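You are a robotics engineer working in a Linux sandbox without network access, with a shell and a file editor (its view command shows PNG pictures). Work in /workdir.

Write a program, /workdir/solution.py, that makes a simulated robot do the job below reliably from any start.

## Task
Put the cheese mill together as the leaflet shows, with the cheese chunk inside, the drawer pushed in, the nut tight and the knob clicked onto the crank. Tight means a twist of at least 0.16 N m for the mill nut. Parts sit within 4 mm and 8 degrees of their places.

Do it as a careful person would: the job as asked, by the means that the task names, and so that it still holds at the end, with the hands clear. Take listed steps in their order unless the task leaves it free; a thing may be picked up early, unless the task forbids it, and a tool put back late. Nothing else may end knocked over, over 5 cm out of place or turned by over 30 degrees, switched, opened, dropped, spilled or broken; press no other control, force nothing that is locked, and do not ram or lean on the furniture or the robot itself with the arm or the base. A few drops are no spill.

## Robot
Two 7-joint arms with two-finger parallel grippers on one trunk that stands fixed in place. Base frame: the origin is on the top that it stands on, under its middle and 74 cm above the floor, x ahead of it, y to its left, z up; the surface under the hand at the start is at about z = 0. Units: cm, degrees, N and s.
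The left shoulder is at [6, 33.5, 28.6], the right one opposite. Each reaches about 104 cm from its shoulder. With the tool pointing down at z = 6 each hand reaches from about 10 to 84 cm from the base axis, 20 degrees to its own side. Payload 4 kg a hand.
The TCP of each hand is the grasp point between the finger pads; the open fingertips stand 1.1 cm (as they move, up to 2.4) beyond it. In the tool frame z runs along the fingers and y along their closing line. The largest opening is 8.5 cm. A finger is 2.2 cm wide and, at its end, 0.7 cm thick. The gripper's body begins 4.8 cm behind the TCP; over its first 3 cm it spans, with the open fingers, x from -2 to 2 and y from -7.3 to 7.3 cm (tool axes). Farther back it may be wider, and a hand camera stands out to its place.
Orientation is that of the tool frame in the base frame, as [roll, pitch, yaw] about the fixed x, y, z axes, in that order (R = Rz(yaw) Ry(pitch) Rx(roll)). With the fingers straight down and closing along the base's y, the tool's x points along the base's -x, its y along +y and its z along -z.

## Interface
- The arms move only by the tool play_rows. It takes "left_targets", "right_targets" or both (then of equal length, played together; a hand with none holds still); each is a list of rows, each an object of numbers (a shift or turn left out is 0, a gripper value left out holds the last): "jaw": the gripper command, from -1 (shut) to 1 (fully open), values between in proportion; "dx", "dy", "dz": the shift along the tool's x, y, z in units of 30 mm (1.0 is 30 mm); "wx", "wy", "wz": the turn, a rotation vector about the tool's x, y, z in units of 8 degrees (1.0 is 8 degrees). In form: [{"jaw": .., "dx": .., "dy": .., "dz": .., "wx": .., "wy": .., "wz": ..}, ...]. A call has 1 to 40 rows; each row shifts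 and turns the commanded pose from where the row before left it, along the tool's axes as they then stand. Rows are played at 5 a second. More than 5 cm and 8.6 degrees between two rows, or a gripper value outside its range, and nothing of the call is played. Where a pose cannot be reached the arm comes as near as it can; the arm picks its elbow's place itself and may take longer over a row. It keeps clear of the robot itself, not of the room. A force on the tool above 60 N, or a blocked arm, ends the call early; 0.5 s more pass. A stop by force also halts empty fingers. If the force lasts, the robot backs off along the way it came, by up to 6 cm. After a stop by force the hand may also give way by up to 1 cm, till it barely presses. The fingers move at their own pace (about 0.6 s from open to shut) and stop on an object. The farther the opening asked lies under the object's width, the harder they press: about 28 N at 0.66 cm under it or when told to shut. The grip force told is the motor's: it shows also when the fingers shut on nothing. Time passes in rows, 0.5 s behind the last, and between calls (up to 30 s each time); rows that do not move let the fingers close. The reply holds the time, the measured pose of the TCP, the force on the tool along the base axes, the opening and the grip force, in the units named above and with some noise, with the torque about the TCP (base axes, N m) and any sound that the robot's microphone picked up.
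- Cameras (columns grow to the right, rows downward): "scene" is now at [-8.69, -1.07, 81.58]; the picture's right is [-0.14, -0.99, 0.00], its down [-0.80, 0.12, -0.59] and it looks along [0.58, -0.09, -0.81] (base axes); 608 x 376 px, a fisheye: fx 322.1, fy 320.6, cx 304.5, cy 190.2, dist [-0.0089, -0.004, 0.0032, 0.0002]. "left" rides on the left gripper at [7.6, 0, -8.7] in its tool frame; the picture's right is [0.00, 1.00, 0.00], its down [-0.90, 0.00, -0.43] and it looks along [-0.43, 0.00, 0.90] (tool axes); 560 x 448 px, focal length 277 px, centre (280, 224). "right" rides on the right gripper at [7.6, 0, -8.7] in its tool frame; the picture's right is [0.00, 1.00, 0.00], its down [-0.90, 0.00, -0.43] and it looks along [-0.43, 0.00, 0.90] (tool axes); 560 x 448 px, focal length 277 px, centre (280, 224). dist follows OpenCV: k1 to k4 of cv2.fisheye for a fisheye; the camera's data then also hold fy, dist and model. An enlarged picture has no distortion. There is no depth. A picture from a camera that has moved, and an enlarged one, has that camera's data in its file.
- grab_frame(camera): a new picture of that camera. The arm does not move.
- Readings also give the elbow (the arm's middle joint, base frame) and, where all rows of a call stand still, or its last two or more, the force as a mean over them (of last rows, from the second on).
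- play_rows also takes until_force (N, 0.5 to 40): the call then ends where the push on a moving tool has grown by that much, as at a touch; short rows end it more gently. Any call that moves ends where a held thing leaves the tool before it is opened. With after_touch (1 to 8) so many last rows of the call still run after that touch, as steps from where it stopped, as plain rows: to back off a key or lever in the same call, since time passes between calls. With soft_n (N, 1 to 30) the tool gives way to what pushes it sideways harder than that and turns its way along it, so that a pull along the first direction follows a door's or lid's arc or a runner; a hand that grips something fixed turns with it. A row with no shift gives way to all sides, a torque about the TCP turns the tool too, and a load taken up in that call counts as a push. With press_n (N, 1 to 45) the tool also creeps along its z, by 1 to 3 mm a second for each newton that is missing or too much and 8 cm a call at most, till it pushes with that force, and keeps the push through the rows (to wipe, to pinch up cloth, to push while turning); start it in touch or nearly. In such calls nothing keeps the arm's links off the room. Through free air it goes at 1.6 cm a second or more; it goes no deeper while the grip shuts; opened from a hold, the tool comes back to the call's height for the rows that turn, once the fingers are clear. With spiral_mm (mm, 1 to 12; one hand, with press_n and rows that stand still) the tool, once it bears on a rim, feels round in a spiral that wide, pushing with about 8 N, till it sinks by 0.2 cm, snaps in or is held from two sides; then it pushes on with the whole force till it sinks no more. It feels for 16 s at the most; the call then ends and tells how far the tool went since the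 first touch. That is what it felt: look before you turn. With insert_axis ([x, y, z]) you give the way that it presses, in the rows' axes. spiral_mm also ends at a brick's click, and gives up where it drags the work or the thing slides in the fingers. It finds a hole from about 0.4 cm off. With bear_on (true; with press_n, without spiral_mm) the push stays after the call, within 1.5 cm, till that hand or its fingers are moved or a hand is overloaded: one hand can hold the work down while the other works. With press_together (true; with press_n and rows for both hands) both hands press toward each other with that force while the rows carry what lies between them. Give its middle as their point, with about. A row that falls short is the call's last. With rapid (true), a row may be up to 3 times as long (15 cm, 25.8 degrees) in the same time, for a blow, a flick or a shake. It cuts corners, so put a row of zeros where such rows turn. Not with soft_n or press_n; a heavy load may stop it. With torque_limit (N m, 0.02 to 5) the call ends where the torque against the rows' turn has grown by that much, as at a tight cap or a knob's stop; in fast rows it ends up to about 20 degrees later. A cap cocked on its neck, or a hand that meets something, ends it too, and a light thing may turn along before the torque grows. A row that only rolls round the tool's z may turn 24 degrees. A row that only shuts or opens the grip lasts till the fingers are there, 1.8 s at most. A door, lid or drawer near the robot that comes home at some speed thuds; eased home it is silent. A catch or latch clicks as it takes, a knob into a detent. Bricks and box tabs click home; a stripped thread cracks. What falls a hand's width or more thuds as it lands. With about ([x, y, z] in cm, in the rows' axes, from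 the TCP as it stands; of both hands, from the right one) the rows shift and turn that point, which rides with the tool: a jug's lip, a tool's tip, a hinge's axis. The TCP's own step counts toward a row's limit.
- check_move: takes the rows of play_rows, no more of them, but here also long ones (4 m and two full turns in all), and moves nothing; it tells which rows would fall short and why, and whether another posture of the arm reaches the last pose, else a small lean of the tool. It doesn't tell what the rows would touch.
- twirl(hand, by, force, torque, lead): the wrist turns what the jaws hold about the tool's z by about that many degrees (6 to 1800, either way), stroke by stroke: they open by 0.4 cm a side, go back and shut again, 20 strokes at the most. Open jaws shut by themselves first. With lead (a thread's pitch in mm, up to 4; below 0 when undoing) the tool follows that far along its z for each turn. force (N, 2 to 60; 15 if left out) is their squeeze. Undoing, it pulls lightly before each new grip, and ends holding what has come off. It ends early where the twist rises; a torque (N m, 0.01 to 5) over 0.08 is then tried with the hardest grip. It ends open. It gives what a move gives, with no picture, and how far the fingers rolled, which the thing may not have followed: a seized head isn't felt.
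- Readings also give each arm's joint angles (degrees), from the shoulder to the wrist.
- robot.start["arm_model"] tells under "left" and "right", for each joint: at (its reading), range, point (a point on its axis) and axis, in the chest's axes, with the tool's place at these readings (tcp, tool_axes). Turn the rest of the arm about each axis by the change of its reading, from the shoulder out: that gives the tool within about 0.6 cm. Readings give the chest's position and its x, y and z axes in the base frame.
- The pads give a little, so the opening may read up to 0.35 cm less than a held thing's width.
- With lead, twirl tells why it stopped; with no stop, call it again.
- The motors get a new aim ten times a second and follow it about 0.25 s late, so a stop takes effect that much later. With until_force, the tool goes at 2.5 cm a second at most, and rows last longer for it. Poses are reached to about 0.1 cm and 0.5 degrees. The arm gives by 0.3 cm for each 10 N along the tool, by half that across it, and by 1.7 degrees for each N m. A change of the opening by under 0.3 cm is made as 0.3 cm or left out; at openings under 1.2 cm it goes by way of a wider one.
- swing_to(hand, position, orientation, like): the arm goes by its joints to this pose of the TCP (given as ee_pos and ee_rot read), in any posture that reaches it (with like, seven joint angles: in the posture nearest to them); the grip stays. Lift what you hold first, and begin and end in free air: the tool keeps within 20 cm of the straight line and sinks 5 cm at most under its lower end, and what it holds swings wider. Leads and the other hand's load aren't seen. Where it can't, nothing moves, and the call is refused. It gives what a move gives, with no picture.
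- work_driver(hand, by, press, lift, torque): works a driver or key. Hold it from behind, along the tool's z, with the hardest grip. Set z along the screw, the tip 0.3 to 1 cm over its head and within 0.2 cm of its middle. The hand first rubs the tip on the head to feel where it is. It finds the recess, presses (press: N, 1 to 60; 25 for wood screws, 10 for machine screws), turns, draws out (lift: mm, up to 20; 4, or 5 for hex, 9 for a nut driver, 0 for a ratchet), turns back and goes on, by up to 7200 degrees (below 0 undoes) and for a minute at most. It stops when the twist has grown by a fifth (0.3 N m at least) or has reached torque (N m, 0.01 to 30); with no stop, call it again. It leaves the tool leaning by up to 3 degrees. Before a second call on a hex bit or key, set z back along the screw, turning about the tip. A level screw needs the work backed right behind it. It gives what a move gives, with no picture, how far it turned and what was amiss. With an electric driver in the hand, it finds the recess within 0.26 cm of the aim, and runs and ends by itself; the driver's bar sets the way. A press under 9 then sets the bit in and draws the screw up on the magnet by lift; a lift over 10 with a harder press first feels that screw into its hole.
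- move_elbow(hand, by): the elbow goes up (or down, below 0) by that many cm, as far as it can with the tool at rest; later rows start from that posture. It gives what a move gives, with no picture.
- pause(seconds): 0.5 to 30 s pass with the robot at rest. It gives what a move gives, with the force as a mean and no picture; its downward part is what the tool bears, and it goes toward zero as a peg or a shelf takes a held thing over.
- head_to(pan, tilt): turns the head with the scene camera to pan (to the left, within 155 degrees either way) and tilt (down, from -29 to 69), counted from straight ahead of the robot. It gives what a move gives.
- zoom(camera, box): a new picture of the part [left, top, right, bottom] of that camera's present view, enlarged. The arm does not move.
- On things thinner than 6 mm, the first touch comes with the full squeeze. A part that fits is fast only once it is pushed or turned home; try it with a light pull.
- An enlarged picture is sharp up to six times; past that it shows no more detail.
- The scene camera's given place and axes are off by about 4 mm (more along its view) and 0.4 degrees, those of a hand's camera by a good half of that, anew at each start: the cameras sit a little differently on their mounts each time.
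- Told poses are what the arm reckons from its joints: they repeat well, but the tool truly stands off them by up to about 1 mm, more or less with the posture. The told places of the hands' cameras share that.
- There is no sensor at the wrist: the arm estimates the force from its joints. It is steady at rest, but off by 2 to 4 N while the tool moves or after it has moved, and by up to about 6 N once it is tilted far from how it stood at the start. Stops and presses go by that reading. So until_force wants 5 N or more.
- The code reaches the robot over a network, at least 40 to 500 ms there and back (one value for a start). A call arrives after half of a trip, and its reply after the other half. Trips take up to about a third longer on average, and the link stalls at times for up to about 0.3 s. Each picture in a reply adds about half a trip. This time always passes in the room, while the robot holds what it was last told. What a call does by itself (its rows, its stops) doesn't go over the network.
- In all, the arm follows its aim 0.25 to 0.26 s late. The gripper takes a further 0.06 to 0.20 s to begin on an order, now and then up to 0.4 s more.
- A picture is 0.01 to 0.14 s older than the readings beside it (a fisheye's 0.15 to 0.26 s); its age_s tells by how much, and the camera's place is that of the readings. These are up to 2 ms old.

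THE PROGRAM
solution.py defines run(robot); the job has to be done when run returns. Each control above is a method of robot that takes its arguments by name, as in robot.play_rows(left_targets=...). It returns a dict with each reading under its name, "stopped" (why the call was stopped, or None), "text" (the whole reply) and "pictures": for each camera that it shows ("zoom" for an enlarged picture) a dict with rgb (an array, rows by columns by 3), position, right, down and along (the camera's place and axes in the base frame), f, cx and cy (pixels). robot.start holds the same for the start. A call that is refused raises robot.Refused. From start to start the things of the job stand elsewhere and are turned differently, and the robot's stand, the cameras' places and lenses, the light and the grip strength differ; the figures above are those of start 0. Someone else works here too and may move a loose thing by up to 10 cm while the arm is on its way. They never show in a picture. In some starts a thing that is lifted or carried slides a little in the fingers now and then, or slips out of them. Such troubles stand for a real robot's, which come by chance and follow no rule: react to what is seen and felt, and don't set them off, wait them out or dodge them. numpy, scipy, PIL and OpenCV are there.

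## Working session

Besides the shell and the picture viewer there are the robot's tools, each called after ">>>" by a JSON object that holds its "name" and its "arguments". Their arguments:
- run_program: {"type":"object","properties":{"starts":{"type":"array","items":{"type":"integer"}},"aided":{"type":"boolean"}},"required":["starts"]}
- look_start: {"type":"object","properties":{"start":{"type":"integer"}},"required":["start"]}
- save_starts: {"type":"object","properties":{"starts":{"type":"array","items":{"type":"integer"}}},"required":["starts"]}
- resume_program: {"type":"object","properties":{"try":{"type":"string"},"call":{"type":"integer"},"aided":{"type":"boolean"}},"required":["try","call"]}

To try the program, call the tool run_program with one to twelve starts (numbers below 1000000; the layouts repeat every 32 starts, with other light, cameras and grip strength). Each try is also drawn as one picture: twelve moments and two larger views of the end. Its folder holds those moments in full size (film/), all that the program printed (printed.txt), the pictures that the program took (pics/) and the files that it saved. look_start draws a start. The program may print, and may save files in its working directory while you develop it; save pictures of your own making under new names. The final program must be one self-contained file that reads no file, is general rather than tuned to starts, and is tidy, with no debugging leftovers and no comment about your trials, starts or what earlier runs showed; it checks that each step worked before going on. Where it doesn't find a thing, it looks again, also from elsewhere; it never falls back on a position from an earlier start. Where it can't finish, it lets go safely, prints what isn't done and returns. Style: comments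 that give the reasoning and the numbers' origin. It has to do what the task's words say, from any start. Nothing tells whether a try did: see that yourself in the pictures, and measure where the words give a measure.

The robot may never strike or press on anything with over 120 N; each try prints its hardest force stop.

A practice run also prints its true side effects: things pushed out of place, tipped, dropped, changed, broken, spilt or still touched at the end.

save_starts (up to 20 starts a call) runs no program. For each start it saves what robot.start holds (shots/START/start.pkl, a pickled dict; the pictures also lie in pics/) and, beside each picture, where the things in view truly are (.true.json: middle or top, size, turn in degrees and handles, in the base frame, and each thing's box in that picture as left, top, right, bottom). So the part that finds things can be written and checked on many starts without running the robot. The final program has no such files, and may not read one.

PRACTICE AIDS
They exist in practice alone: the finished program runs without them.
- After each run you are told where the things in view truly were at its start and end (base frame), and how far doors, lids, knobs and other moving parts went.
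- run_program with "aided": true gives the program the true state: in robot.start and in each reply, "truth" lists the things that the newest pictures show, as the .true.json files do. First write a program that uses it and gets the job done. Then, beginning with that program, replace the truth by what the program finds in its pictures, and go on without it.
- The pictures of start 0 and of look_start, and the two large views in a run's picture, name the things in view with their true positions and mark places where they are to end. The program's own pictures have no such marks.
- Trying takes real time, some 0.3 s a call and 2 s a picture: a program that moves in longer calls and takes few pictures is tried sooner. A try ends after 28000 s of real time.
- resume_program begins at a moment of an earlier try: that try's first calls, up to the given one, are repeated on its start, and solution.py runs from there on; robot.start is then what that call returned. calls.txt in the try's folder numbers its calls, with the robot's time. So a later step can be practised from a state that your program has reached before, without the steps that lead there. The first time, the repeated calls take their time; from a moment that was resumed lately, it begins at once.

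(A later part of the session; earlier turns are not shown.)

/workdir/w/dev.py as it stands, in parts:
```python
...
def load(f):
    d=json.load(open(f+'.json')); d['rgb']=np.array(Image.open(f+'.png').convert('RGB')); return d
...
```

```bash
cd /workdir && cat w/src/a_head.py w/src/b_shapes.py
```

```text
"""Put the cheese mill together in the leaflet's order.

The head camera finds the parts, a planner chooses a hand and a grasp that keep the arm off
everything else, and the hand's camera measures the held part and its seat in the same view,
so that the camera's mounting error cancels. Every step is checked by touch and by sight.

Units: cm, degrees, N. A pose is a 4 x 4 matrix. Sizes were measured on enlarged pictures.
"""
import itertools
from dataclasses import dataclass

import cv2
import numpy as np
from scipy.spatial.transform import Rotation


class Trouble(Exception):
    """A step did not work; the text says what was seen or felt."""


# ------------------------------------------------------------------------------------ poses

def pose(at=(0, 0, 0), yaw=0.0, pitch=0.0, roll=0.0):
    T = np.eye(4)
    T[:3, :3] = Rotation.from_euler('xyz', [roll, pitch, yaw], degrees=True).as_matrix()
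    T[:3, 3] = at
    return T


def tool(at, heading, tilt=0.0):
    """Hand pose with the camera's side toward `heading`. At tilt 0 the fingers point down;
    a tilt above 0 swings them toward the heading and brings the camera over them."""
    return pose(at, heading, -tilt, 180)


def inv(T):
    return np.linalg.inv(T)


def apply(T, points):
    return np.asarray(points, float) @ T[:3, :3].T + T[:3, 3]


def moved(T, shift):
    T = T.copy()
    T[:3, 3] += shift
    return T


def raised(T, dz):
    return moved(T, [0, 0, dz])


def twisted(T, twist):
    """T shifted and turned along its own axes (three shifts, then a rotation vector in rad)."""
    D = np.eye(4)
    D[:3, :3] = Rotation.from_rotvec(twist[3:]).as_matrix()
    D[:3, 3] = twist[:3]
    return T @ D


def twist_between(A, B):
    D = inv(A) @ B
    return np.r_[D[:3, 3], Rotation.from_matrix(D[:3, :3]).as_rotvec()]


def gap_between(A, B):
    """Distance and angle between two poses."""
    twist = twist_between(A, B)
    return np.linalg.norm(twist[:3]), np.degrees(np.linalg.norm(twist[3:]))


def bearing(vector):
    return np.degrees(np.arctan2(vector[1], vector[0]))


def lean(T):
    """Angle between a pose's z and the vertical."""
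    return np.degrees(np.arccos(np.clip(T[2, 2], -1, 1)))


def wrap(angle, period=360):
    return (angle + period / 2) % period - period / 2


def unit(v):
    return v / np.maximum(np.linalg.norm(v, axis=-1, keepdims=True), 1e-9)


def ring(radius, corners=48, start=0.0):
    a = np.radians(start + np.arange(corners) * 360 / corners)
    return radius * np.c_[np.cos(a), np.sin(a)]


# ----------------------------------------------------------------------------------- shapes

class Solid:
    """A convex piece: an outline (anticlockwise), scaled and stacked by (scale, z) pairs.

    It keeps its edges as sample points with the normals of the two faces that meet there.
    `holes` are outlines drawn on its end faces. A solid that is not `opaque` hides nothing."""

    def __init__(self, outline, stack, holes=(), at=np.eye(4), opaque=True, glass=False):
        outline = np.asarray(outline, float)
        rings = np.array([np.c_[outline * s, np.full(len(outline), z)] for s, z in stack])
        self.at, self.opaque, self.round = at, opaque and not glass, len(outline) > 12
        self.low, self.high = rings.min((0, 1)), rings.max((0, 1))
        after = np.roll(rings, -1, 1)
        sides = unit(np.cross(after[:-1] - rings[:-1], rings[1:] - rings[:-1]))
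        top = np.tile([0, 0, 1.0], (1, len(outline), 1))
        faces = np.concatenate([-top, sides, top])
        edges = [(rings, after, faces[:-1], faces[1:]),
                 (rings[:-1], rings[1:], np.roll(sides, 1, 1), sides)]
        for hole, end in itertools.product(holes, (0, -1)):
            a = np.c_[hole, np.full(len(hole), stack[end][1])]
            edges.append((a, np.roll(a, -1, 0), np.tile(faces[end, 0], (len(a), 1)), np.zeros_like(a)))
        a, b, n1, n2 = (np.vstack([e[k].reshape(-1, 3) for e in edges]) for k in range(4))
        length = np.linalg.norm(b - a, axis=1)
        spacing = np.clip(np.max(self.high - self.low) / 25, 0.1, 0.8)
        count = np.ceil(length / spacing).astype(int)
        i = np.repeat(np.arange(len(a)), count)
        share = np.concatenate([(np.arange(n) + 0.5) / n for n in count])
        R = at[:3, :3]
        self.points = apply(at, a[i] + share[:, None] * (b - a)[i])
        self.tangents, self.n1, self.n2 = unit(b - a)[i] @ R.T, n1[i] @ R.T, n2[i] @ R.T
        self.lengths = (length / count)[i]
        # Faces that meet at over 50 degrees show an edge; flatter ones only as an outline.
        self.sharp = (self.n1 * self.n2).sum(1) < np.cos(np.radians(50))
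        self.always = self.sharp & glass
        self.corners = apply(at, rings.reshape(-1, 3))
        few = slice(None, None, 2 if self.round else 1)
        self.normals = np.vstack([sides[:, few].reshape(-1, 3), faces[[0, -1], 0]]) @ R.T
        on_face = np.vstack([rings[:-1, few].reshape(-1, 3), rings[[0, -1], 0]])
        self.offsets = (self.normals * apply(at, on_face)).sum(1)

    def hides(self, points, eye, skin):
        """Which sight lines from the eye to the points pass more than `skin` deep through it."""
        outside = points @ self.normals.T - self.offsets + skin
        rate = (eye - points) @ self.normals.T
        t = -outside / np.where(np.abs(rate) < 1e-9, 1e-9, rate)
        return np.where(rate < 0, t, 0).max(1).clip(0) < np.where(rate < 0, 1, t).min(1).clip(None, 1)

    def distance(self, points):
        """Distance from its bounding cylinder or box, below 0 inside."""
        p = (points - self.at[:3, 3]) @ self.at[:3, :3]
        d = np.abs(p - (self.low + self.high) / 2) - (self.high - self.low) / 2
        if self.round:
            d = np.stack([np.hypot(p[..., 0], p[..., 1]) - self.high[0], d[..., 2]], -1)
        return np.linalg.norm(d.clip(0), axis=-1) + d.max(-1).clip(None, 0)


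def turned(*profile, **options):
    return Solid(ring(1), profile, **options)


def oblong(x0, x1, y0, y1):
    return np.array([[x0, y0], [x1, y0], [x1, y1], [x0, y1]])


def block(x0, x1, y0, y1, z0, z1, **options):
    return Solid(oblong(x0, x1, y0, y1), [(1, z0), (1, z1)], **options)


class Shape:
    """A rigid thing made of convex solids."""

    def __init__(self, *solids):
        self.solids = solids
        for name in ('points', 'tangents', 'n1', 'n2', 'lengths', 'sharp', 'always', 'corners'):
            setattr(self, name, np.concatenate([getattr(s, name) for s in solids]))
        self.middle = (self.corners.min(0) + self.corners.max(0)) / 2
        self.radius = np.linalg.norm(self.corners - self.middle, axis=1).max()

    def hides(self, T, points, eye, skin=0.03):
        points, eye = apply(inv(T), points), apply(inv(T), eye)
        hidden = np.zeros(len(points), bool)
        for solid in self.solids:
            if solid.opaque:
                hidden |= solid.hides(points, eye, skin)
        return hidden

    def edges(self, T, eye, others=()):
        """Indices of the edge samples that can be seen from the eye, past the other things."""
        sight = unit(apply(inv(T), eye) - self.points)
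        front1, front2 = (sight * self.n1).sum(1) > 0, (sight * self.n2).sum(1) > 0
        i = np.flatnonzero((front1 != front2) | (self.sharp & front1) | self.always)
        i = i[~self.hides(T, apply(T, self.points[i]), eye)]
        for shape, U in others:
            i = i[~shape.hides(U, apply(T, self.points[i]), eye, skin=0.0)]
        return i

    def distance(self, T, points):
        local = (points - T[:3, 3]) @ T[:3, :3]
        return np.min([s.distance(local) for s in self.solids], 0)


# The mill's frame: the origin on the table under the spindle, x out of the drawer's slot.
APRON, DECK, SPINDLE_TOP = 0.8, 5.8, 17.35
MILL = Shape(
    block(-5.96, 9.36, -6.92, 6.92, 0, APRON),
    block(-4.68, 4.68, -4.68, 4.68, APRON, DECK),
    turned((4.39, DECK), (4.39, 6.8), holes=[ring(3.95)], opaque=False),
    turned((0.39, 5.5), (0.39, SPINDLE_TOP - 0.15), (0.3, SPINDLE_TOP)))

# The leaflet's frame: the origin under the middle of its lower edge, x the way it faces.
LEAFLET = Shape(block(-0.2, 0, -21, 21, 0, 30, at=pose(pitch=-28.5)), block(-19.3, 0, -21, 21, 0, 0.2))

# The head's post with its foot and bracket, and an arm's foot, in the base frame.
POST = Shape(turned((5.2, 0), (5.2, 9)), block(-7, 7, -3, 3, 8, 11),
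             turned((2.7, 0), (2.7, 52), at=pose((-1.5, 0, 10), pitch=-11)))
ARM_FOOT = Shape(turned((5, 0), (5, 35)))

CHEESE_OUTLINE = [(-0.92, -0.9), (0, -2.05), (0.5, -1.42), (0.8, -0.73), (0.92, 0),
                  (0.8, 0.73), (0.5, 1.42), (0, 2.05), (-0.92, 0.9)]

# Each part's frame: the origin in the middle of its underside as it sits in the mill, z up;
# x toward the drawer's knob, the cheese's rind, a flat of the hexagon, the crank's pin.
PIN_AT, PIN_TOP, CRANK_ARM_TOP = 7.15, 1.9, 0.6
SHAPES = {
    'drawer': Shape(block(-3.97, 3.97, -2.87, 2.87, 0, 3.25),
                    turned((0.4, 4), (0.4, 4.8), at=pose((0, 0, 1.7), pitch=90)),
                    turned((0.82, 4.9), (0.82, 5.85), (0.68, 6), at=pose((0, 0, 1.7), pitch=90))),
    'disc': Shape(turned((3.7, 0), (3.7, 0.15)),
                  turned((0.8, 0.15), (0.8, 1.6), holes=[ring(0.45)])),
    'cheese': Shape(Solid(CHEESE_OUTLINE, [(1, 0), (1, 3.4)])),
    'barrel': Shape(turned((3.7, 0), (3.7, 7), holes=[ring(3.3)], glass=True)),
    'plate': Shape(turned((3.15, 0), (3.15, 0.4)),
                   Solid(ring(0.866, 6, 30), [(1, 0.4), (1, 6.6)], holes=[ring(0.45)])),
    'lid': Shape(turned((3.2, 0), (3.2, 0.6)), turned((3.76, 0.6), (3.76, 1.2)),
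                 turned((2.39, 1.2), (2.39, 2.6), holes=[ring(0.95)])),
    'crank': Shape(turned((1.45, 0), (1.45, 1), holes=[ring(0.91, 6, 30)]),
                   Solid([(1.3, -0.68), (7.3, -0.68), (7.7, -0.42), (7.85, 0), (7.7, 0.42), (7.3, 0.68),
                          (1.3, 0.68)], [(1, 0), (1, CRANK_ARM_TOP)]),
                   turned((0.25, CRANK_ARM_TOP), (0.25, PIN_TOP - 0.08), (0.19, PIN_TOP),
                          at=pose((PIN_AT, 0, 0)))),
    'nut': Shape(turned((1.33, 0), (1.33, 1.4), holes=[ring(0.43)])),
    'knob': Shape(turned((0.8, 0), (0.88, 0.1), (0.88, 1.42), holes=[ring(0.38)]),
                  turned((0.88, 1.42), (1.25, 1.8), (1.24, 2.6), (1.08, 2.9), (0.6, 3.1))),
}
ORDER = list(SHAPES)

# Where the parts sit in the mill's frame: each height is the sum of the parts under it. The
# leaflet draws the cheese and the crank to the right of the drawer.
SEATS = {
    'drawer': pose((0.7, 0, APRON)), 'disc': pose((0, 0, DECK)), 'cheese': pose((0, 2, 5.95), 90),
    'barrel': pose((0, 0, 5.95)), 'plate': pose((0, 0, 9.35), 90), 'lid': pose((0, 0, 12.35)),
    'crank': pose((0, 0, 14.95), 90), 'nut': pose((0, 0, 15.95)),
    'knob': pose((0, PIN_AT, 14.95 + CRANK_ARM_TOP)),
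}
# The turn about its z after which a part looks the same; 0 for a round one.
PERIOD = {'drawer': 360, 'cheese': 360, 'crank': 360, 'plate': 60}


def resting(name, pitch=0.0, roll=0.0):
    """The part's pose when it lies on the table, so tipped, with its middle over the origin."""
    T, shape = pose(pitch=pitch, roll=roll), SHAPES[name]
    x, y, _ = apply(T, shape.middle)
    return moved(T, [-x, -y, -apply(T, shape.corners)[:, 2].min()])
```

```bash
cd /workdir && cat w/src/c_view.py w/src/d_find.py
```

```text
# ------------------------------------------------------------------------ pictures and fits

class View:
    """A picture without distortion, with its camera's pose."""

    def __init__(self, picture, correction=np.eye(4), hand=None, blockers=()):
        self.rgb = np.asarray(picture['rgb'])[..., :3]
        axes = np.array([picture[k] for k in ('right', 'down', 'along')], float)
        self.axes = axes @ correction[:3, :3].T
        self.eye = apply(correction, picture['position'])
        self.f, self.centre = picture['f'], np.array([picture['cx'], picture['cy']]) - 0.5
        self.size = np.array(self.rgb.shape[1::-1])
        self.hand, self.blockers = hand, list(blockers)
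        self._slopes = {}

    def project(self, points):
        q = (np.asarray(points, float) - self.eye) @ self.axes.T
        return self.centre + self.f * q[..., :2] / np.maximum(q[..., 2:], 0.1)

    def rays(self, pixels):
        uv = (np.asarray(pixels, float) - self.centre) / self.f
        return np.concatenate([uv, np.ones_like(uv[..., :1])], -1) @ self.axes

    def on_level(self, pixels, z):
        d = self.rays(pixels)
        return self.eye + d * (z - self.eye[2]) / np.minimum(d[..., 2:], -1e-3)

    def scale(self, point):
        """Pixels per cm at a point."""
        return self.f / max((point - self.eye) @ self.axes[2], 1.0)

    def inside(self, pixels, border=3):
        return ((pixels > border) & (pixels < self.size - 1 - border)).all(-1)

    def slopes(self, blur):
        """Gradient pictures along u and v, in grey levels of step height.

        The channels are brightness and two colour differences. The latter count double,
        because shadows and plank joints, which are not the parts' edges, lack them."""
        blur = 2 ** (round(2 * np.log2(max(blur, 1))) / 2)
        if blur not in self._slopes:
            mix = np.array([[0.33, 0.33, 0.33], [1, -1, 0], [0.4, 0.4, -0.8]], np.float32)
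            smooth = cv2.GaussianBlur(self.rgb.astype(np.float32) @ mix.T, (0, 0), blur)
            self._slopes[blur] = [g * np.float32(2.5 * blur) for g in np.gradient(smooth, axis=(1, 0))]
        return self._slopes[blur]

    def edge_strength(self, pixels, normals, blur):
        """How much more the colour changes across than along the expected edges (rows x samples)."""
        u, v = (np.ascontiguousarray(pixels[..., k], np.float32) for k in (0, 1))
        gu, gv = (cv2.remap(g, u, v, cv2.INTER_CUBIC) for g in self.slopes(blur))
        nu, nv = normals[..., :1], normals[..., 1:]
        return np.linalg.norm(gu * nu + gv * nv, axis=-1) - np.linalg.norm(gv * nu - gu * nv, axis=-1)

    def normals(self, points, tangents):
        t = self.project(points + 0.01 * tangents) - self.project(points)
        return unit(t)[..., ::-1] * [-1, 1], np.linalg.norm(t, axis=-1) * 100

    def silhouette(self, shape, T, corner=(0, 0), size=None):
        """Mask of the pixels that the shape covers, in a window of the picture."""
        mask = np.zeros(tuple(self.size[::-1] if size is None else size[::-1]), np.uint8)
        for solid in shape.solids:
            points = apply(T, solid.corners)
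            points = points[(points - self.eye) @ self.axes[2] > 1]
            if len(points) > 2:
                uv = np.round(16 * (self.project(points) - corner)).astype(np.int32)
                cv2.fillConvexPoly(mask, cv2.convexHull(uv), 1, shift=4)
        return mask


@dataclass
class Fit:
    pose: np.ndarray
    support: float      # share of the outline that has a picture's edge on it
    seen: float         # share of the outline that nothing hides
    info: np.ndarray    # inverse covariance of the pose's twist, from the picture alone


def seen_edges(view, shape, T, others):
    i = shape.edges(T, view.eye, view.blockers + list(others))
    return i[view.inside(view.project(apply(T, shape.points[i])))]


def search(view, shape, T, reach, turns=(0,), others=(), keep=3):
    """The level shifts (within `reach`) and turns of T that put most of its outline on edges."""
    middle = apply(T, shape.middle)
    scale = view.scale(middle)
    step = max(reach / 8, 1.2 / scale)
    grid = np.arange(-np.ceil(reach / step), np.ceil(reach / step) + 1) * step
    shifts = np.array([(x, y, 0) for x in grid for y in grid])
    found = []
    for turn in turns:
        U = pose(middle, turn) @ moved(T, -middle)
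        i = seen_edges(view, shape, U, others)
        if len(i) < 10:
            continue
        i = i[::1 + len(i) // 250]
        points = apply(U, shape.points[i])
        normals, stretch = view.normals(points, shape.tangents[i] @ U[:3, :3].T)
        strength = view.edge_strength(view.project(points + shifts[:, None]), normals, 0.6 * step * scale)
        weight = stretch * shape.lengths[i]
        score = (strength / (np.abs(strength) + 8)) @ weight / weight.sum()
        table = score.reshape(len(grid), -1).astype(np.float32)
        peaks = np.flatnonzero(table >= cv2.dilate(table, np.ones((3, 3))))
        found += [(score[k], moved(U, shifts[k])) for k in peaks[np.argsort(-score[peaks])[:keep]]]
    return [U for _, U in sorted(found, key=lambda f: -f[0])[:keep]] or [T]


def looseness(T, level=1.0, height=0.05, tip=0.1, turn=10.0, axes=np.eye(3)):
    """Prior for a fit: how far (one sigma) T may shift and turn about the given axes."""
    R = np.kron(np.eye(2), axes.T @ T[:3, :3])
    sigma = np.r_[np.broadcast_to(level, 2), height, np.radians(np.r_[np.broadcast_to(tip, 2), turn])]
    return R.T @ np.diag(sigma ** -2.0) @ R


def refine(views, shape, T, prior, reach, others=(), anchor=None):
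    """Slide the shape's edges onto the pictures' edges, looking `reach` cm to each side at first."""
    anchor = T if anchor is None else anchor
    info, support, seen = np.zeros((6, 6)), 0.0, 0.0
    for narrowing in (1, 0.6, 0.35, 0.2, 0.1):
        rows, matched, shown, whole = [], 0.0, 1e-9, 1e-9
        for view in views:
            i = seen_edges(view, shape, T, others)
            if len(i) < 10:
                continue
            points = apply(T, shape.points[i])
            scale = view.scale(points.mean(0))
            span = max(reach * narrowing * scale, 2.5)
            uv = view.project(points)
            normals, stretch = view.normals(points, shape.tangents[i] @ T[:3, :3].T)
            steps = np.linspace(-span, span, 21)
            strength = view.edge_strength(uv[:, None] + steps[:, None] * normals[:, None],
                                          normals[:, None], span / 4)
            peak = (strength[:, 1:-1] >= strength[:, :-2]) & (strength[:, 1:-1] >= strength[:, 2:])
            merit = np.sqrt(strength[:, 1:-1].clip(0)) * peak * np.exp(-(steps[1:-1] / span) ** 2)
            k = merit.argmax(1) + 1
            a, b, c = (strength[np.arange(len(k)), k + d] for d in (-1, 0, 1))
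            offset = steps[k] + (span / 20 * (a - c) / np.minimum(a - 2 * b + c, -1e-6)).clip(-1, 1)
            # Grain makes edges of about 3 grey levels; real ones count in full from about 10.
            trust = np.clip((b - 2) / 8, 0, 1) * (merit.max(1) > 0)
            pixels = stretch * shape.lengths[i]
            rows.append((view, i, uv + offset[:, None] * normals, normals,
                         trust * np.minimum(pixels / 6, 1), max(span / 4, 0.7)))
            near = np.abs(offset) < max(1.2, 0.03 * scale)
            matched += pixels @ (near * np.clip((b - 2) / 3, 0, 1) * (merit.max(1) > 0))
            shown += pixels.sum()
            whole += pixels.sum() * len(shape.edges(T, view.eye)) / len(i)
        support, seen = matched / shown, shown / whole
        for _ in range(3):
            info, pull = np.zeros((6, 6)), np.zeros(6)
            for view, i, target, normals, weight, tolerance in rows:
                points = apply(T, shape.points[i])
                uv = view.project(points)
                miss = ((target - uv) * normals).sum(1)
                depth = (points - view.eye) @ view.axes[2]
                slope = (view.f * normals @ view.axes[:2]
                         - ((uv - view.centre) * normals).sum(1)[:, None] * view.axes[2]) / depth[:, None]
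                slope = slope @ T[:3, :3]
                J = np.c_[slope, np.cross(shape.points[i], slope)]
                # The errors of neighbouring samples go together, so ten count as one.
                w = weight / (tolerance ** 2 + miss ** 2) / 10
                info += J.T @ (J * w[:, None])
                pull += J.T @ (w * miss)
            T = twisted(T, np.linalg.solve(info + prior, pull + prior @ twist_between(T, anchor)))
    return Fit(T, support, seen, info)


def locate(views, shape, T, reach, turns=(0,), others=(), **loose):
    """The best fit of a shape that lies within `reach` of T."""
    starts = search(views[0], shape, T, reach, turns, others)
    fits = [refine(views, shape, U, looseness(U, **loose), min(reach / 2, 0.3), others) for U in starts]
    return max(fits, key=lambda f: f.support)


# ---------------------------------------------------------------------- finding the things

# Colours as ranges of log(red / green), log(blue / green) and log(green), each less the
# table's value in the same picture, which takes out the light and the camera's colour cast.
STEEL = ((0.08, 0.27), (0.07, 0.35), (-0.6, 2))
BLACK = ((0.05, 0.27), (0.06, 0.35), (-3, -0.45))
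BROWN = ((0.22, 0.62), (-0.25, 0.2), (-3, -0.2))
BRASS = ((0.1, 0.55), (-1.5, -0.3), (-1.2, 2))
PALE = ((0.1, 0.45), (-0.5, 0.05), (-0.8, 2))
RED = ((0.6, 3), (-0.4, 0.5), (-3, 2))
PINK = ((0.35, 3), (0.05, 0.5), (-0.6, 2))
GLASS = ((-0.08, 0.09), (0.06, 0.2), (-1, 1))
WOOD = ((0.2, 0.65), (-0.6, -0.05), (-1.2, 1))
PAPER = ((0.09, 0.35), (-0.05, 0.3), (-0.25, 2))
COLOURS = {'drawer': [BROWN, BRASS], 'disc': [STEEL], 'cheese': [PALE], 'barrel': [GLASS],
           'plate': [BLACK], 'lid': [RED, PINK], 'crank': [STEEL], 'nut': [BRASS, PALE],
           'knob': [BROWN], 'mill': [WOOD, STEEL], 'leaflet': [PAPER, PALE]}


def log_colours(rgb):
    L = np.log(cv2.GaussianBlur(rgb.astype(np.float32), (0, 0), 0.7) + 6)
    return np.stack([L[..., 0] - L[..., 1], L[..., 2] - L[..., 1], L[..., 1]], -1)


def table_mask(colours):
    """The table is the only large green surface; a colour cast trades red for blue, so the
    sum of the two ratios tells green under any light."""
    smooth = cv2.blur(colours, (5, 5))
    green = (smooth[..., 0] + smooth[..., 1] < -0.2) & (smooth[..., 0] < 0.0) & (smooth[..., 2] > 3.8)
    return cv2.morphologyEx(green.astype(np.uint8), cv2.MORPH_OPEN, np.ones((7, 7))) > 0


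class Table:
    """The table's top as a rectangle."""

    def __init__(self, views):
        points = []
        for view in views:
            mask = table_mask(log_colours(view.rgb))
            _, labels, stats, _ = cv2.connectedComponentsWithStats(mask.astype(np.uint8))
            large = np.flatnonzero(stats[1:, cv2.CC_STAT_AREA] > 0.01 * mask.size) + 1
            v, u = np.nonzero(np.isin(labels, large))
            points.append(view.on_level(np.c_[u, v][::7], 0)[:, :2])
        points = np.vstack(points).astype(np.float32)
        if len(points) < 500:
            raise Trouble('the table is not in view')
        (x, y), size, angle = cv2.minAreaRect(points)
        self.pose, self.half = pose((x, y, 0), angle), np.array(size) / 2

    def margin(self, point):
        """How far inside the edge a point lies."""
        return (self.half - np.abs(apply(inv(self.pose), point)[..., :2])).min(-1)

    def wall_behind(self, leaflet):
        """The wall runs along the table's edge at the leaflet's back."""
        sides = [self.pose @ pose(yaw=90 * k) @ pose((self.half[k % 2], 0, 0)) for k in range(4)]
        return Shape(block(0, 20, -150, 150, -5, 150)), min(sides, key=lambda T: T[:3, 0] @ leaflet[:3, 0])


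class Finder:
    """Looks for things in a wide picture: by colour, then by outline, then by edges."""

    def __init__(self, view, table, known=()):
        self.view, self.table, self.known = view, table, list(known)
        self.colours = log_colours(view.rgb)
        green = table_mask(self.colours)
        if green.mean() > 0.01:
            self.colours -= np.median(self.colours[green], 0)
        self.green = green.astype(np.float32)
        covered = np.zeros(green.shape, np.uint8)
        for shape, T in view.blockers + self.known:
            covered |= view.silhouette(shape, T)
        self.free = 1 - covered.astype(np.float32)

    def likeness(self, name, pixels):
        colours = self.colours
        if name == 'barrel':
            # The glass shifts the table's colour less than shade does: compare with what is near.
            near = cv2.GaussianBlur(colours * self.green[..., None], (0, 0), pixels)
            near /= cv2.GaussianBlur(self.green, (0, 0), pixels)[..., None] + 1e-3
            colours = cv2.blur(colours - near, (3, 3))
        ranges = np.array(COLOURS[name], np.float32)[:, None, None]
        outside = np.maximum(ranges[..., 0] - colours, colours - ranges[..., 1]) / [0.05, 0.05, 0.2]
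        return (1 - outside.max(-1).clip(0, 1)).max(0).astype(np.float32) * self.free

    def seeds(self, like, pixels, count):
        """The places where the colour stands out most from its surroundings, at the thing's size."""
        response = cv2.GaussianBlur(like, (0, 0), pixels / 2.5) - cv2.GaussianBlur(like, (0, 0), pixels)
        size = 2 * int(pixels / 2) + 3
        v, u = np.nonzero((response >= cv2.dilate(response, np.ones((size, size)))) & (response > 0.02))
        uv = np.c_[u, v][np.argsort(-response[v, u])]
        return uv[self.table.margin(self.view.on_level(uv, 0)) > -pixels / 6][:count]

    def match(self, like, shape, T):
        """Shift T to where the colour fills its silhouette and stops at its rim."""
        middle = apply(T, shape.middle)
        centre, reach = self.view.project(middle), shape.radius * self.view.scale(middle)
        corner = np.round(centre - 2 * reach - 6).astype(int)
        side, edge = int(4 * reach + 12), int(0.6 * reach)
        if side > 3 * self.view.size.max():
            return -1.0, T
        shrink = min(1.0, 100 / side)
        M = np.array([[shrink, 0, -corner[0] * shrink], [0, shrink, -corner[1] * shrink]])
        size = (int(side * shrink),) * 2
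        colour, free = (cv2.warpAffine(a, M, size) for a in (like, self.free))
        inner = self.view.silhouette(shape, T, corner + edge, (side - 2 * edge,) * 2)
        inner = cv2.resize(inner, None, fx=shrink, fy=shrink, interpolation=cv2.INTER_NEAREST)
        rim = cv2.dilate(inner, np.ones((9, 9))) - cv2.dilate(inner, np.ones((3, 3)))
        if not rim.any():
            return -1.0, T

        def mean(mask):
            total, shown = (cv2.matchTemplate(a, mask.astype(np.float32), cv2.TM_CCORR)
                            for a in (colour, free))
            return total / np.maximum(shown, 0.7 * mask.sum())

        _, score, _, at = cv2.minMaxLoc(mean(inner) - 0.7 * mean(rim))
        spot = self.view.on_level(centre + np.array(at) / shrink - edge, middle[2])
        return score, moved(T, spot - middle)

    def find(self, name, shape, rests, count=6):
        """Likely places of a thing as (score, pose), the best first. 1 is a perfect score."""
        view = self.view
        pixels = shape.radius * view.scale(view.on_level(view.size / 2, 0))
        like = self.likeness(name, pixels)
        found = []
        for seed, (rest, period) in itertools.product(self.seeds(like, pixels, count), rests):
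            middle = apply(rest, shape.middle)
            at = view.on_level(seed, middle[2]) - [0, 0, middle[2]]
            tries = [self.match(like, shape, pose(at, yaw) @ moved(rest, -middle * [1, 1, 0]))
                     for yaw in np.arange(0, max(period, 1), 12)]
            tries.sort(key=lambda t: -t[0])
            other_way = [t for t in tries if gap_between(t[1], tries[0][1])[1] > 120]
            for _, T in tries[:1] + other_way[:1]:
                score, T = self.match(like, shape, T)
                if score < (0.15 if name == 'barrel' else 0.3):
                    continue
                turns = (-6, 0, 6) if period else (0,)
                T = search(view, shape, T, max(0.15 * shape.radius, 0.4), turns, self.known, keep=1)[0]
                fit = refine([view], shape, T, looseness(T), max(0.3, shape.radius / 20), self.known)
                if fit.seen > 0.35 and self.table.margin(apply(fit.pose, shape.middle)) > 0:
                    weight = 0.15 if name == 'barrel' else 0.5
                    found.append((score ** weight * fit.support, fit.pose))
        return sorted(found, key=lambda f: -f[0])


def usual_rest(name):
    """How the parts are laid out: as they go into the mill, but for the knob, which lies on
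    its head with its neck 5 degrees up."""
    return (resting(name, pitch=95), 360) if name == 'knob' else (resting(name), PERIOD.get(name, 0))
```

```bash
cd /workdir && cat w/kin.py w/x0.py w/dev.py w/t6.py w/build.sh solution.py
```

```text
import numpy as np
from scipy.spatial.transform import Rotation as Rot
class Kin:
    def __init__(s,m,chest):
        s.at=np.array(m['at']); s.rng=np.array(m['range']); s.pt=np.array(m['point'])+chest
        s.ax=np.array(m['axis']); s.ax/=np.linalg.norm(s.ax,axis=1)[:,None]
        s.tcp=np.array(m['tcp'])+chest; s.R=np.array(m['tool_axes']).T
        s.K=np.array([np.cross(np.eye(3),a) for a in s.ax])
    def fk(s,q):
        q=np.atleast_2d(q); n=len(q); R=np.tile(np.eye(3),(n,1,1)); t=np.zeros((n,3)); P=[];A=[]
        for j in range(7):
            P.append(R@s.pt[j]+t); A.append(R@s.ax[j])
            a=np.radians(q[:,j]-s.at[j])[:,None,None]
            E=np.eye(3)+np.sin(a)*s.K[j]+(1-np.cos(a))*(s.K[j]@s.K[j])
            R=R@E; t=P[-1]-R@s.pt[j]
        return R@s.tcp+t,R@s.R,np.stack(P,1),np.stack(A,1)
    def ik(s,p,R,q,margin=3,it=60):
        q=np.array(np.atleast_2d(q),float)
        for i in range(it):
            t,Q,P,A=s.fk(q)
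            e=np.hstack([p-t,30*Rot.from_matrix(R@Q.transpose(0,2,1)).as_rotvec()])
            J=np.concatenate([np.cross(A,t[:,None]-P),30*A],2).transpose(0,2,1)
            d=np.degrees((J.transpose(0,2,1)@np.linalg.solve(J@J.transpose(0,2,1)+2*np.eye(6),e[...,None]))[...,0])
            d*=np.minimum(1,20/np.abs(d).max(1,keepdims=True).clip(1e-9))
            q=np.clip(q+d,s.rng[:,0]+margin,s.rng[:,1]-margin)
        return q,np.linalg.norm(e,axis=1)
import numpy as np, os, time
from scipy.spatial.transform import Rotation as Rot
def unit(v): v=np.asarray(v,float); return v/np.linalg.norm(v)
def Rz(d): return Rot.from_euler('z',d,degrees=True).as_matrix()
def Ry(d): return Rot.from_euler('y',d,degrees=True).as_matrix()
def down(yaw,tilt=0):
    # tool x (camera side) points to heading yaw; tilt>0: camera side rises, fingers point to the heading
    return Rz(yaw)@Ry(-tilt)@np.diag([1.,-1,-1])
class B:
    def __init__(s,robot): s.r=robot; s.last=robot.start
    def call(s,n,**k):
        r=getattr(s.r,n)(**k)
        if 'left_ee_pos' in r: s.last=r
        return r
    def pose(s,h): return np.array(s.last[h+'_ee_pos'],float),Rot.from_euler('xyz',s.last[h+'_ee_rot'],degrees=True).as_matrix()
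    def rows(s,h,p,R,step=3.,ang=8.):
        p0,R0=s.pose(h); p=np.asarray(p,float); R=R0 if R is None else R
        w=Rot.from_matrix(R0.T@R).as_rotvec(degrees=True)
        n=int(max(1,np.ceil(np.linalg.norm(p-p0)/step),np.ceil(np.linalg.norm(w)/ang)))
        out=[]
        for i in range(n):
            d=(R0@Rot.from_rotvec(w*i/n,degrees=True).as_matrix()).T@(p-p0)/n/3
            out.append(dict(dx=d[0],dy=d[1],dz=d[2],wx=w[0]/n/8,wy=w[1]/n/8,wz=w[2]/n/8))
        return [{k:float(v) for k,v in r.items()} for r in out]
    def move(s,h,p,R=None,step=3.,ang=8.,**k):
        rows=s.rows(h,p,R,step,ang)
        for i in range(0,len(rows),40):
            r=s.call('play_rows',**{h+'_targets':rows[i:i+40]},**k)
        s.show(h,r,p)
        return r
    def show(s,h,r,p=None):
        print(h,'t',r['t'],'want',None if p is None else np.round(p,2),'at',r[h+'_ee_pos'],r[h+'_ee_rot'],'q',r[h+'_joint angles'],'F',r[h+'_contact_force'],'open',r[h+'_opening'],r[h+'_grasp_force'],r['stopped'])
    def jaw(s,h,w):
        r=s.call('play_rows',**{h+'_targets':[dict(jaw=float(np.clip(w/8.5*2-1,-1,1)))]}); s.show(h,r); return r
    def swing(s,h,p,R,like=None):
        k={} if like is None else dict(like=[float(x) for x in like])
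        r=s.call('swing_to',hand=h,position=[float(x) for x in p],orientation=[float(x) for x in Rot.from_matrix(R).as_euler('xyz',degrees=True)],**k); s.show(h,r,p); return r
    def zoomat(s,h,P,half):
        p,R=s.pose(h); c=R.T@(np.asarray(P,float)-p)-[7.6,0,-8.7]
        z=c@[-.43,0,.903]; u=280+277.4*c[1]/z; v=224+277.4*(c@[-.903,0,-.43])/z; k=277.4*half/z
        return s.call('zoom',camera=h,box=[int(max(0,u-k)),int(max(0,v-k)),int(min(560,u+k)),int(min(448,v+k))])
import sys,pickle,json,time,numpy as np,cv2
sys.path.insert(0,'/workdir/w')
import sol as S
from sol import *
from mont import mont
from PIL import Image
np.set_printoptions(precision=2,suppress=True,linewidth=170)
NAMES={'mill drawer':'drawer','grating disc':'disc','cheese chunk':'cheese','mill barrel':'barrel','press plate':'plate','mill lid':'lid','mill crank':'crank','crank knob':'knob','mill nut':'nut','leaflet':'leaflet'}
def truth(things):
    out={}
    for t in things:
        n=NAMES.get(t['name']); c=np.array(t['centre']); a=t['yaw']
        if n is None: continue
        if n=='leaflet': out[n]=pose([c[0],c[1],0],a-90)@pose([9.65,0,0]); continue
        if n=='drawer': a-=90
        T=pose(c,a,t['tilt'] if n=='knob' else 0); out[n]=T@pose(-SHAPES[n].middle)
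    return out
def load(f):
    d=json.load(open(f+'.json')); d['rgb']=np.array(Image.open(f+'.png').convert('RGB')); return d
def draw(view,things,k=1,others=()):
    im=cv2.resize(np.ascontiguousarray(view.rgb),None,fx=k,fy=k,interpolation=cv2.INTER_CUBIC)
    for shape,T in things:
        i=S.seen_edges(view,shape,T,others)
        for u in view.project(apply(T,shape.points[i])):
            x,y=np.round((u+.5)*k-.5).astype(int); im[y:y+2,x:x+2]=(0,255,255)
    return im
from dev import *
ims=[]
def link(a,b,r):
    z=unit(b-a); x=unit(np.cross(z,[.3,.5,.81])); T=np.eye(4); T[:3,:3]=np.c_[x,np.cross(z,x),z]; T[:3,3]=a
    return Shape(turned((r,-r*.7),(r,np.linalg.norm(b-a)+r*.7))),T
B=[(POST,np.eye(4))]+[(ARM_FOOT,pose((6,y,0))) for y in (33,-33)]+[link(np.array([6,33.5*s,28.6]),np.array([-12,36*s,66.7]),5) for s in (1,-1)]
for s in range(10):
    t0=time.time()
    d=pickle.load(open(f'/workdir/runs/007_start{s}/head.pkl','rb')); tr=truth(d['truth'])
    V=[View(p,blockers=B) for p in d['pics'][1:]]; tab=Table(V)
    print(s,'table',tab.pose[:2,3],round(bearing(tab.pose[:,0])),tab.half)
    F=[Finder(v,tab) for v in V]; known=[]
    for n,sh in (('leaflet',LEAFLET),('mill',MILL)):
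        c=sorted(sum((f.find(n,sh,[(np.eye(4),360)],3) for f in F),[]),key=lambda f:-f[0])
        print('  ',n,[(round(float(a),2),*np.round(T[:2,3],1).tolist(),round(bearing(T[:,0]))) for a,T in c[:4]]); known.append((sh,c[0][1]))
    F=[Finder(v,tab,known) for v in V]; line=''; th=list(known)
    for n in ORDER:
        c=sorted(sum((f.find(n,SHAPES[n],[usual_rest(n)]) for f in F),[]),key=lambda f:-f[0])
        if c: th.append((SHAPES[n],c[0][1]))
        if n not in tr: line+=f' {n}:none({c[0][0] if c else 0:.2f})'; continue
        near=lambda T:np.linalg.norm(apply(T,SHAPES[n].middle)-apply(tr[n],SHAPES[n].middle))<2
        good=[(a,T) for a,T in c if near(T)]; bad=[a for a,T in c if not near(T)]
        dy=wrap(bearing(good[0][1][:,2 if n=='knob' else 0])-bearing(tr[n][:,2 if n=='knob' else 0]),PERIOD.get(n,360)) if good and n in ('drawer','cheese','crank','knob') else 0
        line+=f' {n}:{good[0][0] if good else 0:.2f}/{bad[0] if bad else 0:.2f}'+(f'(yaw{dy:.0f})' if abs(dy)>10 else '')
    print('  ',line,round(time.time()-t0,1),'s')
    ims.append(draw(V[2],th))
mont(ims[:3]+ims[7:],'m1.png',3,.8)
cd /workdir/w; cat src/*.py > sol.py
import sys,pickle; sys.path.insert(0,'/workdir/w')
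from x0 import *
from kin import Kin
def run(robot):
    b=B(robot); K={h:Kin(robot.start['arm_model'][h],np.array(robot.start['chest position'])) for h in ('left','right')}
    q=np.array([8,-25,0,75,0,75,0.]); out=[]
    b.show=lambda *a:None
    for h in ('left','right'):
        b.move(h,np.r_[b.pose(h)[0][:2],max(40,b.pose(h)[0][2])]); p,R,_,_=K[h].fk(q); r=b.swing(h,p[0],R[0],q)
    print(r['t'],r['left_joint angles'],r['right_joint angles'])
    r=b.call('head_to',pan=0,tilt=58); out.append(r['pictures'].get('scene') or b.call('grab_frame',camera='scene')['pictures']['scene'])
    for box in ([70,60,370,360],[240,60,540,360],[190,30,420,260]):
        r=b.call('zoom',camera='scene',box=box); out.append(r['pictures']['zoom'])
    pickle.dump(dict(pics=out,truth=b.call('grab_frame',camera='scene')['truth']),open('head.pkl','wb'))
```

View /workdir/start0/pics/000_scene.png

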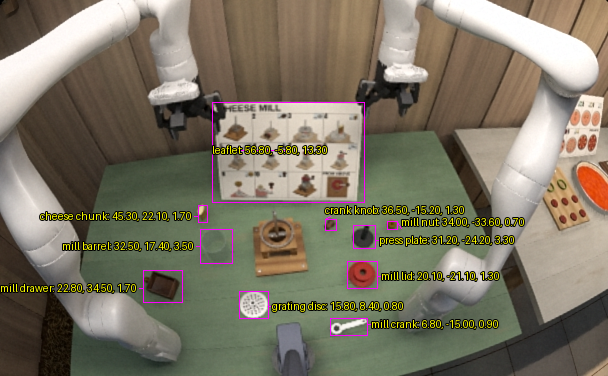

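```bash
cd /workdir && python3 -c "
import pickle,json,numpy as np
s=pickle.load(open('shots/0/start.pkl','rb'))
print(s.keys())
print(json.dumps(s['arm_model'])[:2500])
print(s['text'][:1500])
"; ls runs runs/004_start0/pics runs/005_start0/pics runs/006_start0/pics | head -150 | tr '\n' ' '; cat shots/0/pics/*scene.true.json | head -c 2500
```

```text
dict_keys(['stopped', 'text', 't', 'left_ee_pos', 'left_ee_rot', 'left_contact_force', 'left_torque', 'left_opening', 'left_grasp_force', 'left_joint angles', 'left_elbow', 'right_ee_pos', 'right_ee_rot', 'right_contact_force', 'right_torque', 'right_opening', 'right_grasp_force', 'right_joint angles', 'right_elbow', 'chest position', 'chest axes', 'head pan, tilt', 'pictures', 'arm_model'])
{"left": {"at": [0.44, 17.16, -34.96, 79.82, 9.75, 86.05, 145.13], "range": [[-175.0, 175.0], [-126.0, 126.0], [-175.0, 175.0], [2.0, 145.0], [-175.0, 175.0], [-117.0, 117.0], [-175.0, 175.0]], "point": [[6.0, 33.0, -12.83], [6.0, 33.54, 0.0], [12.22, 34.13, 20.11], [18.07, 33.56, 40.31], [34.78, 21.16, 38.98], [43.44, 15.1, 38.25], [43.43, 15.09, 21.5]], "axis": [[0.0, 0.0, -1.0], [0.0076, 1.0, 0.0], [0.295, -0.0022, 0.9555], [0.5537, 0.8154, -0.1691], [0.8186, -0.5702, -0.0691], [0.5716, 0.8205, -0.0001], [-0.0002, 0.0, -1.0]], "slides": [false, false, false, false, false, false, false], "tcp": [43.42, 15.09, 7.3], "tool_axes": [[-1.0, -0.0002, 0.0002], [-0.0002, 1.0, 0.0], [-0.0002, 0.0, -1.0]]}, "right": {"at": [-40.48, 32.46, -80.39, 84.04, 31.96, 89.86, 141.78], "range": [[-175.0, 175.0], [-126.0, 126.0], [-175.0, 175.0], [2.0, 145.0], [-175.0, 175.0], [-117.0, 117.0], [-175.0, 175.0]], "point": [[6.0, -33.0, -12.83], [5.65, -33.41, 0.0], [13.83, -41.22, 17.75], [22.08, -48.13, 35.84], [38.12, -34.81, 36.15], [46.43, -28.24, 36.13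], [46.43, -28.21, 19.38]], "axis": [[0.0, 0.0, 1.0], [0.6491, 0.7607, 0.0], [-0.4083, 0.3484, -0.8437], [-0.5244, 0.667, 0.5292], [-0.7855, -0.6189, 0.0016], [-0.6189, 0.7855, 0.0], [-0.0007, -0.0005, 1.0]], "slides": [false, false, false, false, false, false, false], "tcp": [46.44, -28.21, 5.18], "tool_axes": [[-1.0, -0.0002, -0.0007], [-0.0002, 1.0, 0.0005], [0.0007, 0.0005, -1.0]]}}
t: 0.0
left_ee_pos: [43.41, 15.11, 35.87]
left_ee_rot: [180.0, 0.0, -180.0]
left_contact_force: [0.0, 0.0, 0.0]
left_torque: [0.0, 0.0, 0.0]
left_opening: 8.53
left_grasp_force: 0.1
left_joint angles: [0.4, 17.2, -35.0, 79.8, 9.8, 86.0, 145.1]
left_elbow: [18.1, 33.6, 68.92]
right_ee_pos: [46.44, -28.19, 33.75]
right_ee_rot: [180.0, 0.0, -180.0]
right_contact_force: [0.0, 0.0, 0.0]
right_torque: [0.0, 0.0, 0.0]
right_opening: 8.53
right_grasp_force: 0.1
right_joint angles: [-40.5, 32.5, -80.4, 84.0, 32.0, 89.9, 141.8]
right_elbow: [22.11, -48.11, 64.39]
chest position: [0.0, 0.0, 28.58]
chest axes: [[1.0, 0.0004, 0.0], [-0.0004, 1.0, 0.0], [0.0, 0.0, 1.0]]
head pan, tilt: [-8.3, 54.0]
runs: 001_start0 004_start0 005_start0 006_start0 006_start9 007_start0 007_start1 007_start2 007_start3 007_start4 007_start5 007_start6 007_start7 007_start8 007_start9  runs/004_start0/pics: 000_left.json 000_left.png 000_right.json 000_right.png 000_scene.json 000_scene.png 005_zoom.json 005_zoom.png 010_zoom.json 010_zoom.png 015_zoom.json 015_zoom.png 020_zoom.json 020_zoom.png 026_zoom.json 026_zoom.png 031_zoom.json 031_zoom.png 036_zoom.json 036_zoom.png 040_zoom.json 040_zoom.png 045_zoom.json 045_zoom.png 050_right.json 050_right.png  runs/005_start0/pics: 000_left.json 000_left.png 000_right.json 000_right.png 000_scene.json 000_scene.png 012_zoom.json 012_zoom.png 018_zoom.json 018_zoom.png 024_zoom.json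 024_zoom.png 030_zoom.json 030_zoom.png 036_zoom.json 036_zoom.png 043_zoom.json 043_zoom.png 049_zoom.json 049_zoom.png 058_zoom.json 058_zoom.png 064_zoom.json 064_zoom.png 075_zoom.json 075_zoom.png 081_zoom.json 081_zoom.png 087_zoom.json 087_zoom.png  runs/006_start0/pics: 000_left.json 000_left.png 000_right.json 000_right.png 000_scene.json 000_scene.png 007_zoom.json 007_zoom.png 009_zoom.json 009_zoom.png 012_zoom.json 012_zoom.png 015_zoom.json 015_zoom.png 018_zoom.json 018_zoom.png 020_zoom.json 020_zoom.png 022_zoom.json 022_zoom.png 023_right.json 023_right.png 029_zoom.json 029_zoom.png 030_zoom.json 030_zoom.png 037_scene.json 037_scene.png 038_zoom.json 038_zoom.png 039_zoom.json 039_zoom.png 040_zoom.json 040_zoom.png {"time_s": 0.0, "things": [{"name": "mill drawer", "centre": [22.8, 34.5, 1.7], "size": [5.8, 10.0, 3.3], "yaw": 159.0, "tilt": 0, "foot_top_z": [0.0, 3.3], "box": [143, 270, 182, 302]}, {"name": "grating disc", "centre": [15.8, 8.4, 0.8], "size": [7.4, 7.4, 1.6], "yaw": -26.0, "tilt": 0, "foot_top_z": [0.0, 1.6], "box": [239, 291, 268, 318]}, {"name": "cheese chunk", "centre": [45.3, 22.1, 1.7], "size": [1.9, 4.2, 3.4], "yaw": -104.0, "tilt": 0, "foot_top_z": [0.0, 3.4], "box": [198, 205, 207, 222]}, {"name": "mill barrel", "centre": [32.5, 17.4, 3.5], "size": [7.4, 7.4, 7.0], "yaw": -119.0, "tilt": 0, "foot_top_z": [0.0, 7.0], "box": [200, 229, 232, 263]}, {"name": "press plate", "centre": [31.2, -24.2, 3.3], "size": [6.3, 6.3, 6.6], "yaw": -63.0, "tilt": 0, "foot_top_z": [0.0, 6.6], "box": [353, 225, 375, 248]}, {"name": "mill lid", "centre": [20.1, -21.1, 1.3], "size": [7.6, 7.6, 2.6], "yaw": 32.0, "tilt": 0, "foot_top_z": [0.0, 2.6], "box": [347, 261, 377, 288]}, {"name": "mill crank", "centre": [6.8, -15.0, 0.9], "size": [9.4, 3.1,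 1.9], "yaw": -84.0, "tilt": 0, "foot_top_z": [0.0, 1.9], "box": [330, 318, 367, 335]}, {"name": "crank knob", "centre": [36.5, -15.2, 1.3], "size": [2.5, 2.5, 3.1], "yaw": -46.0, "tilt": 95, "foot_top_z": [-0.1, 2.6], "box": [325, 219, 336, 230]}, {"name": "mill nut", "centre": [34.0, -33.6, 0.7], "size": [2.9, 2.9, 1.4], "yaw": 7.0, "tilt": 0, "foot_top_z": [0.0, 1.4], "box": [387, 221, 397, 229]}, {"name": "leaflet", "centre": [56.8, -5.8, 13.3], "size": [42.0, 19.3, 26.5], "yaw": -98.0, "tilt": 0, "foot_top_z": [0.0, 26.5], "box": [212, 102, 364, 202]}]}
```

```bash
cd /workdir && ls runs/001_start0/pics; cat w/mont.py; python3 w/mont.py w/m1.png 4 0.7 runs/005_start0/pics/0{12,18,24,30,36,43,49,58,64,75,81,87}_zoom.png; python3 w/mont.py w/m2.png 3 0.9 runs/001_start0/pics/*zoom.png
```

```text
000_left.json
000_left.png
000_right.json
000_right.png
000_scene.json
000_scene.png
001_zoom.json
001_zoom.png
002_zoom.json
002_zoom.png
003_zoom.json
003_zoom.png
004_zoom.json
004_zoom.png
005_zoom.json
005_zoom.png
006_zoom.json
006_zoom.png
import sys
from PIL import Image, ImageDraw
def mont(files,out,cols,scale=1.0,labels=None):
    ims=[Image.open(f).convert('RGB') if isinstance(f,str) else Image.fromarray(f) for f in files]
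    w=int(max(i.width for i in ims)*scale);h=int(max(i.height for i in ims)*scale)
    rows=(len(ims)+cols-1)//cols
    M=Image.new('RGB',(w*cols,h*rows))
    for k,i in enumerate(ims):
        i=i.resize((int(i.width*scale),int(i.height*scale)),Image.LANCZOS)
        d=ImageDraw.Draw(i); t=labels[k] if labels else (files[k][-22:] if isinstance(files[k],str) else str(k))
        d.rectangle([0,0,6*len(t)+4,12],fill=(0,0,0)); d.text((2,0),t,fill=(255,255,0))
        M.paste(i,((k%cols)*w,(k//cols)*h))
    M.save(out)
if __name__=='__main__':
    mont(sys.argv[4:],sys.argv[1],int(sys.argv[2]),float(sys.argv[3]))
```

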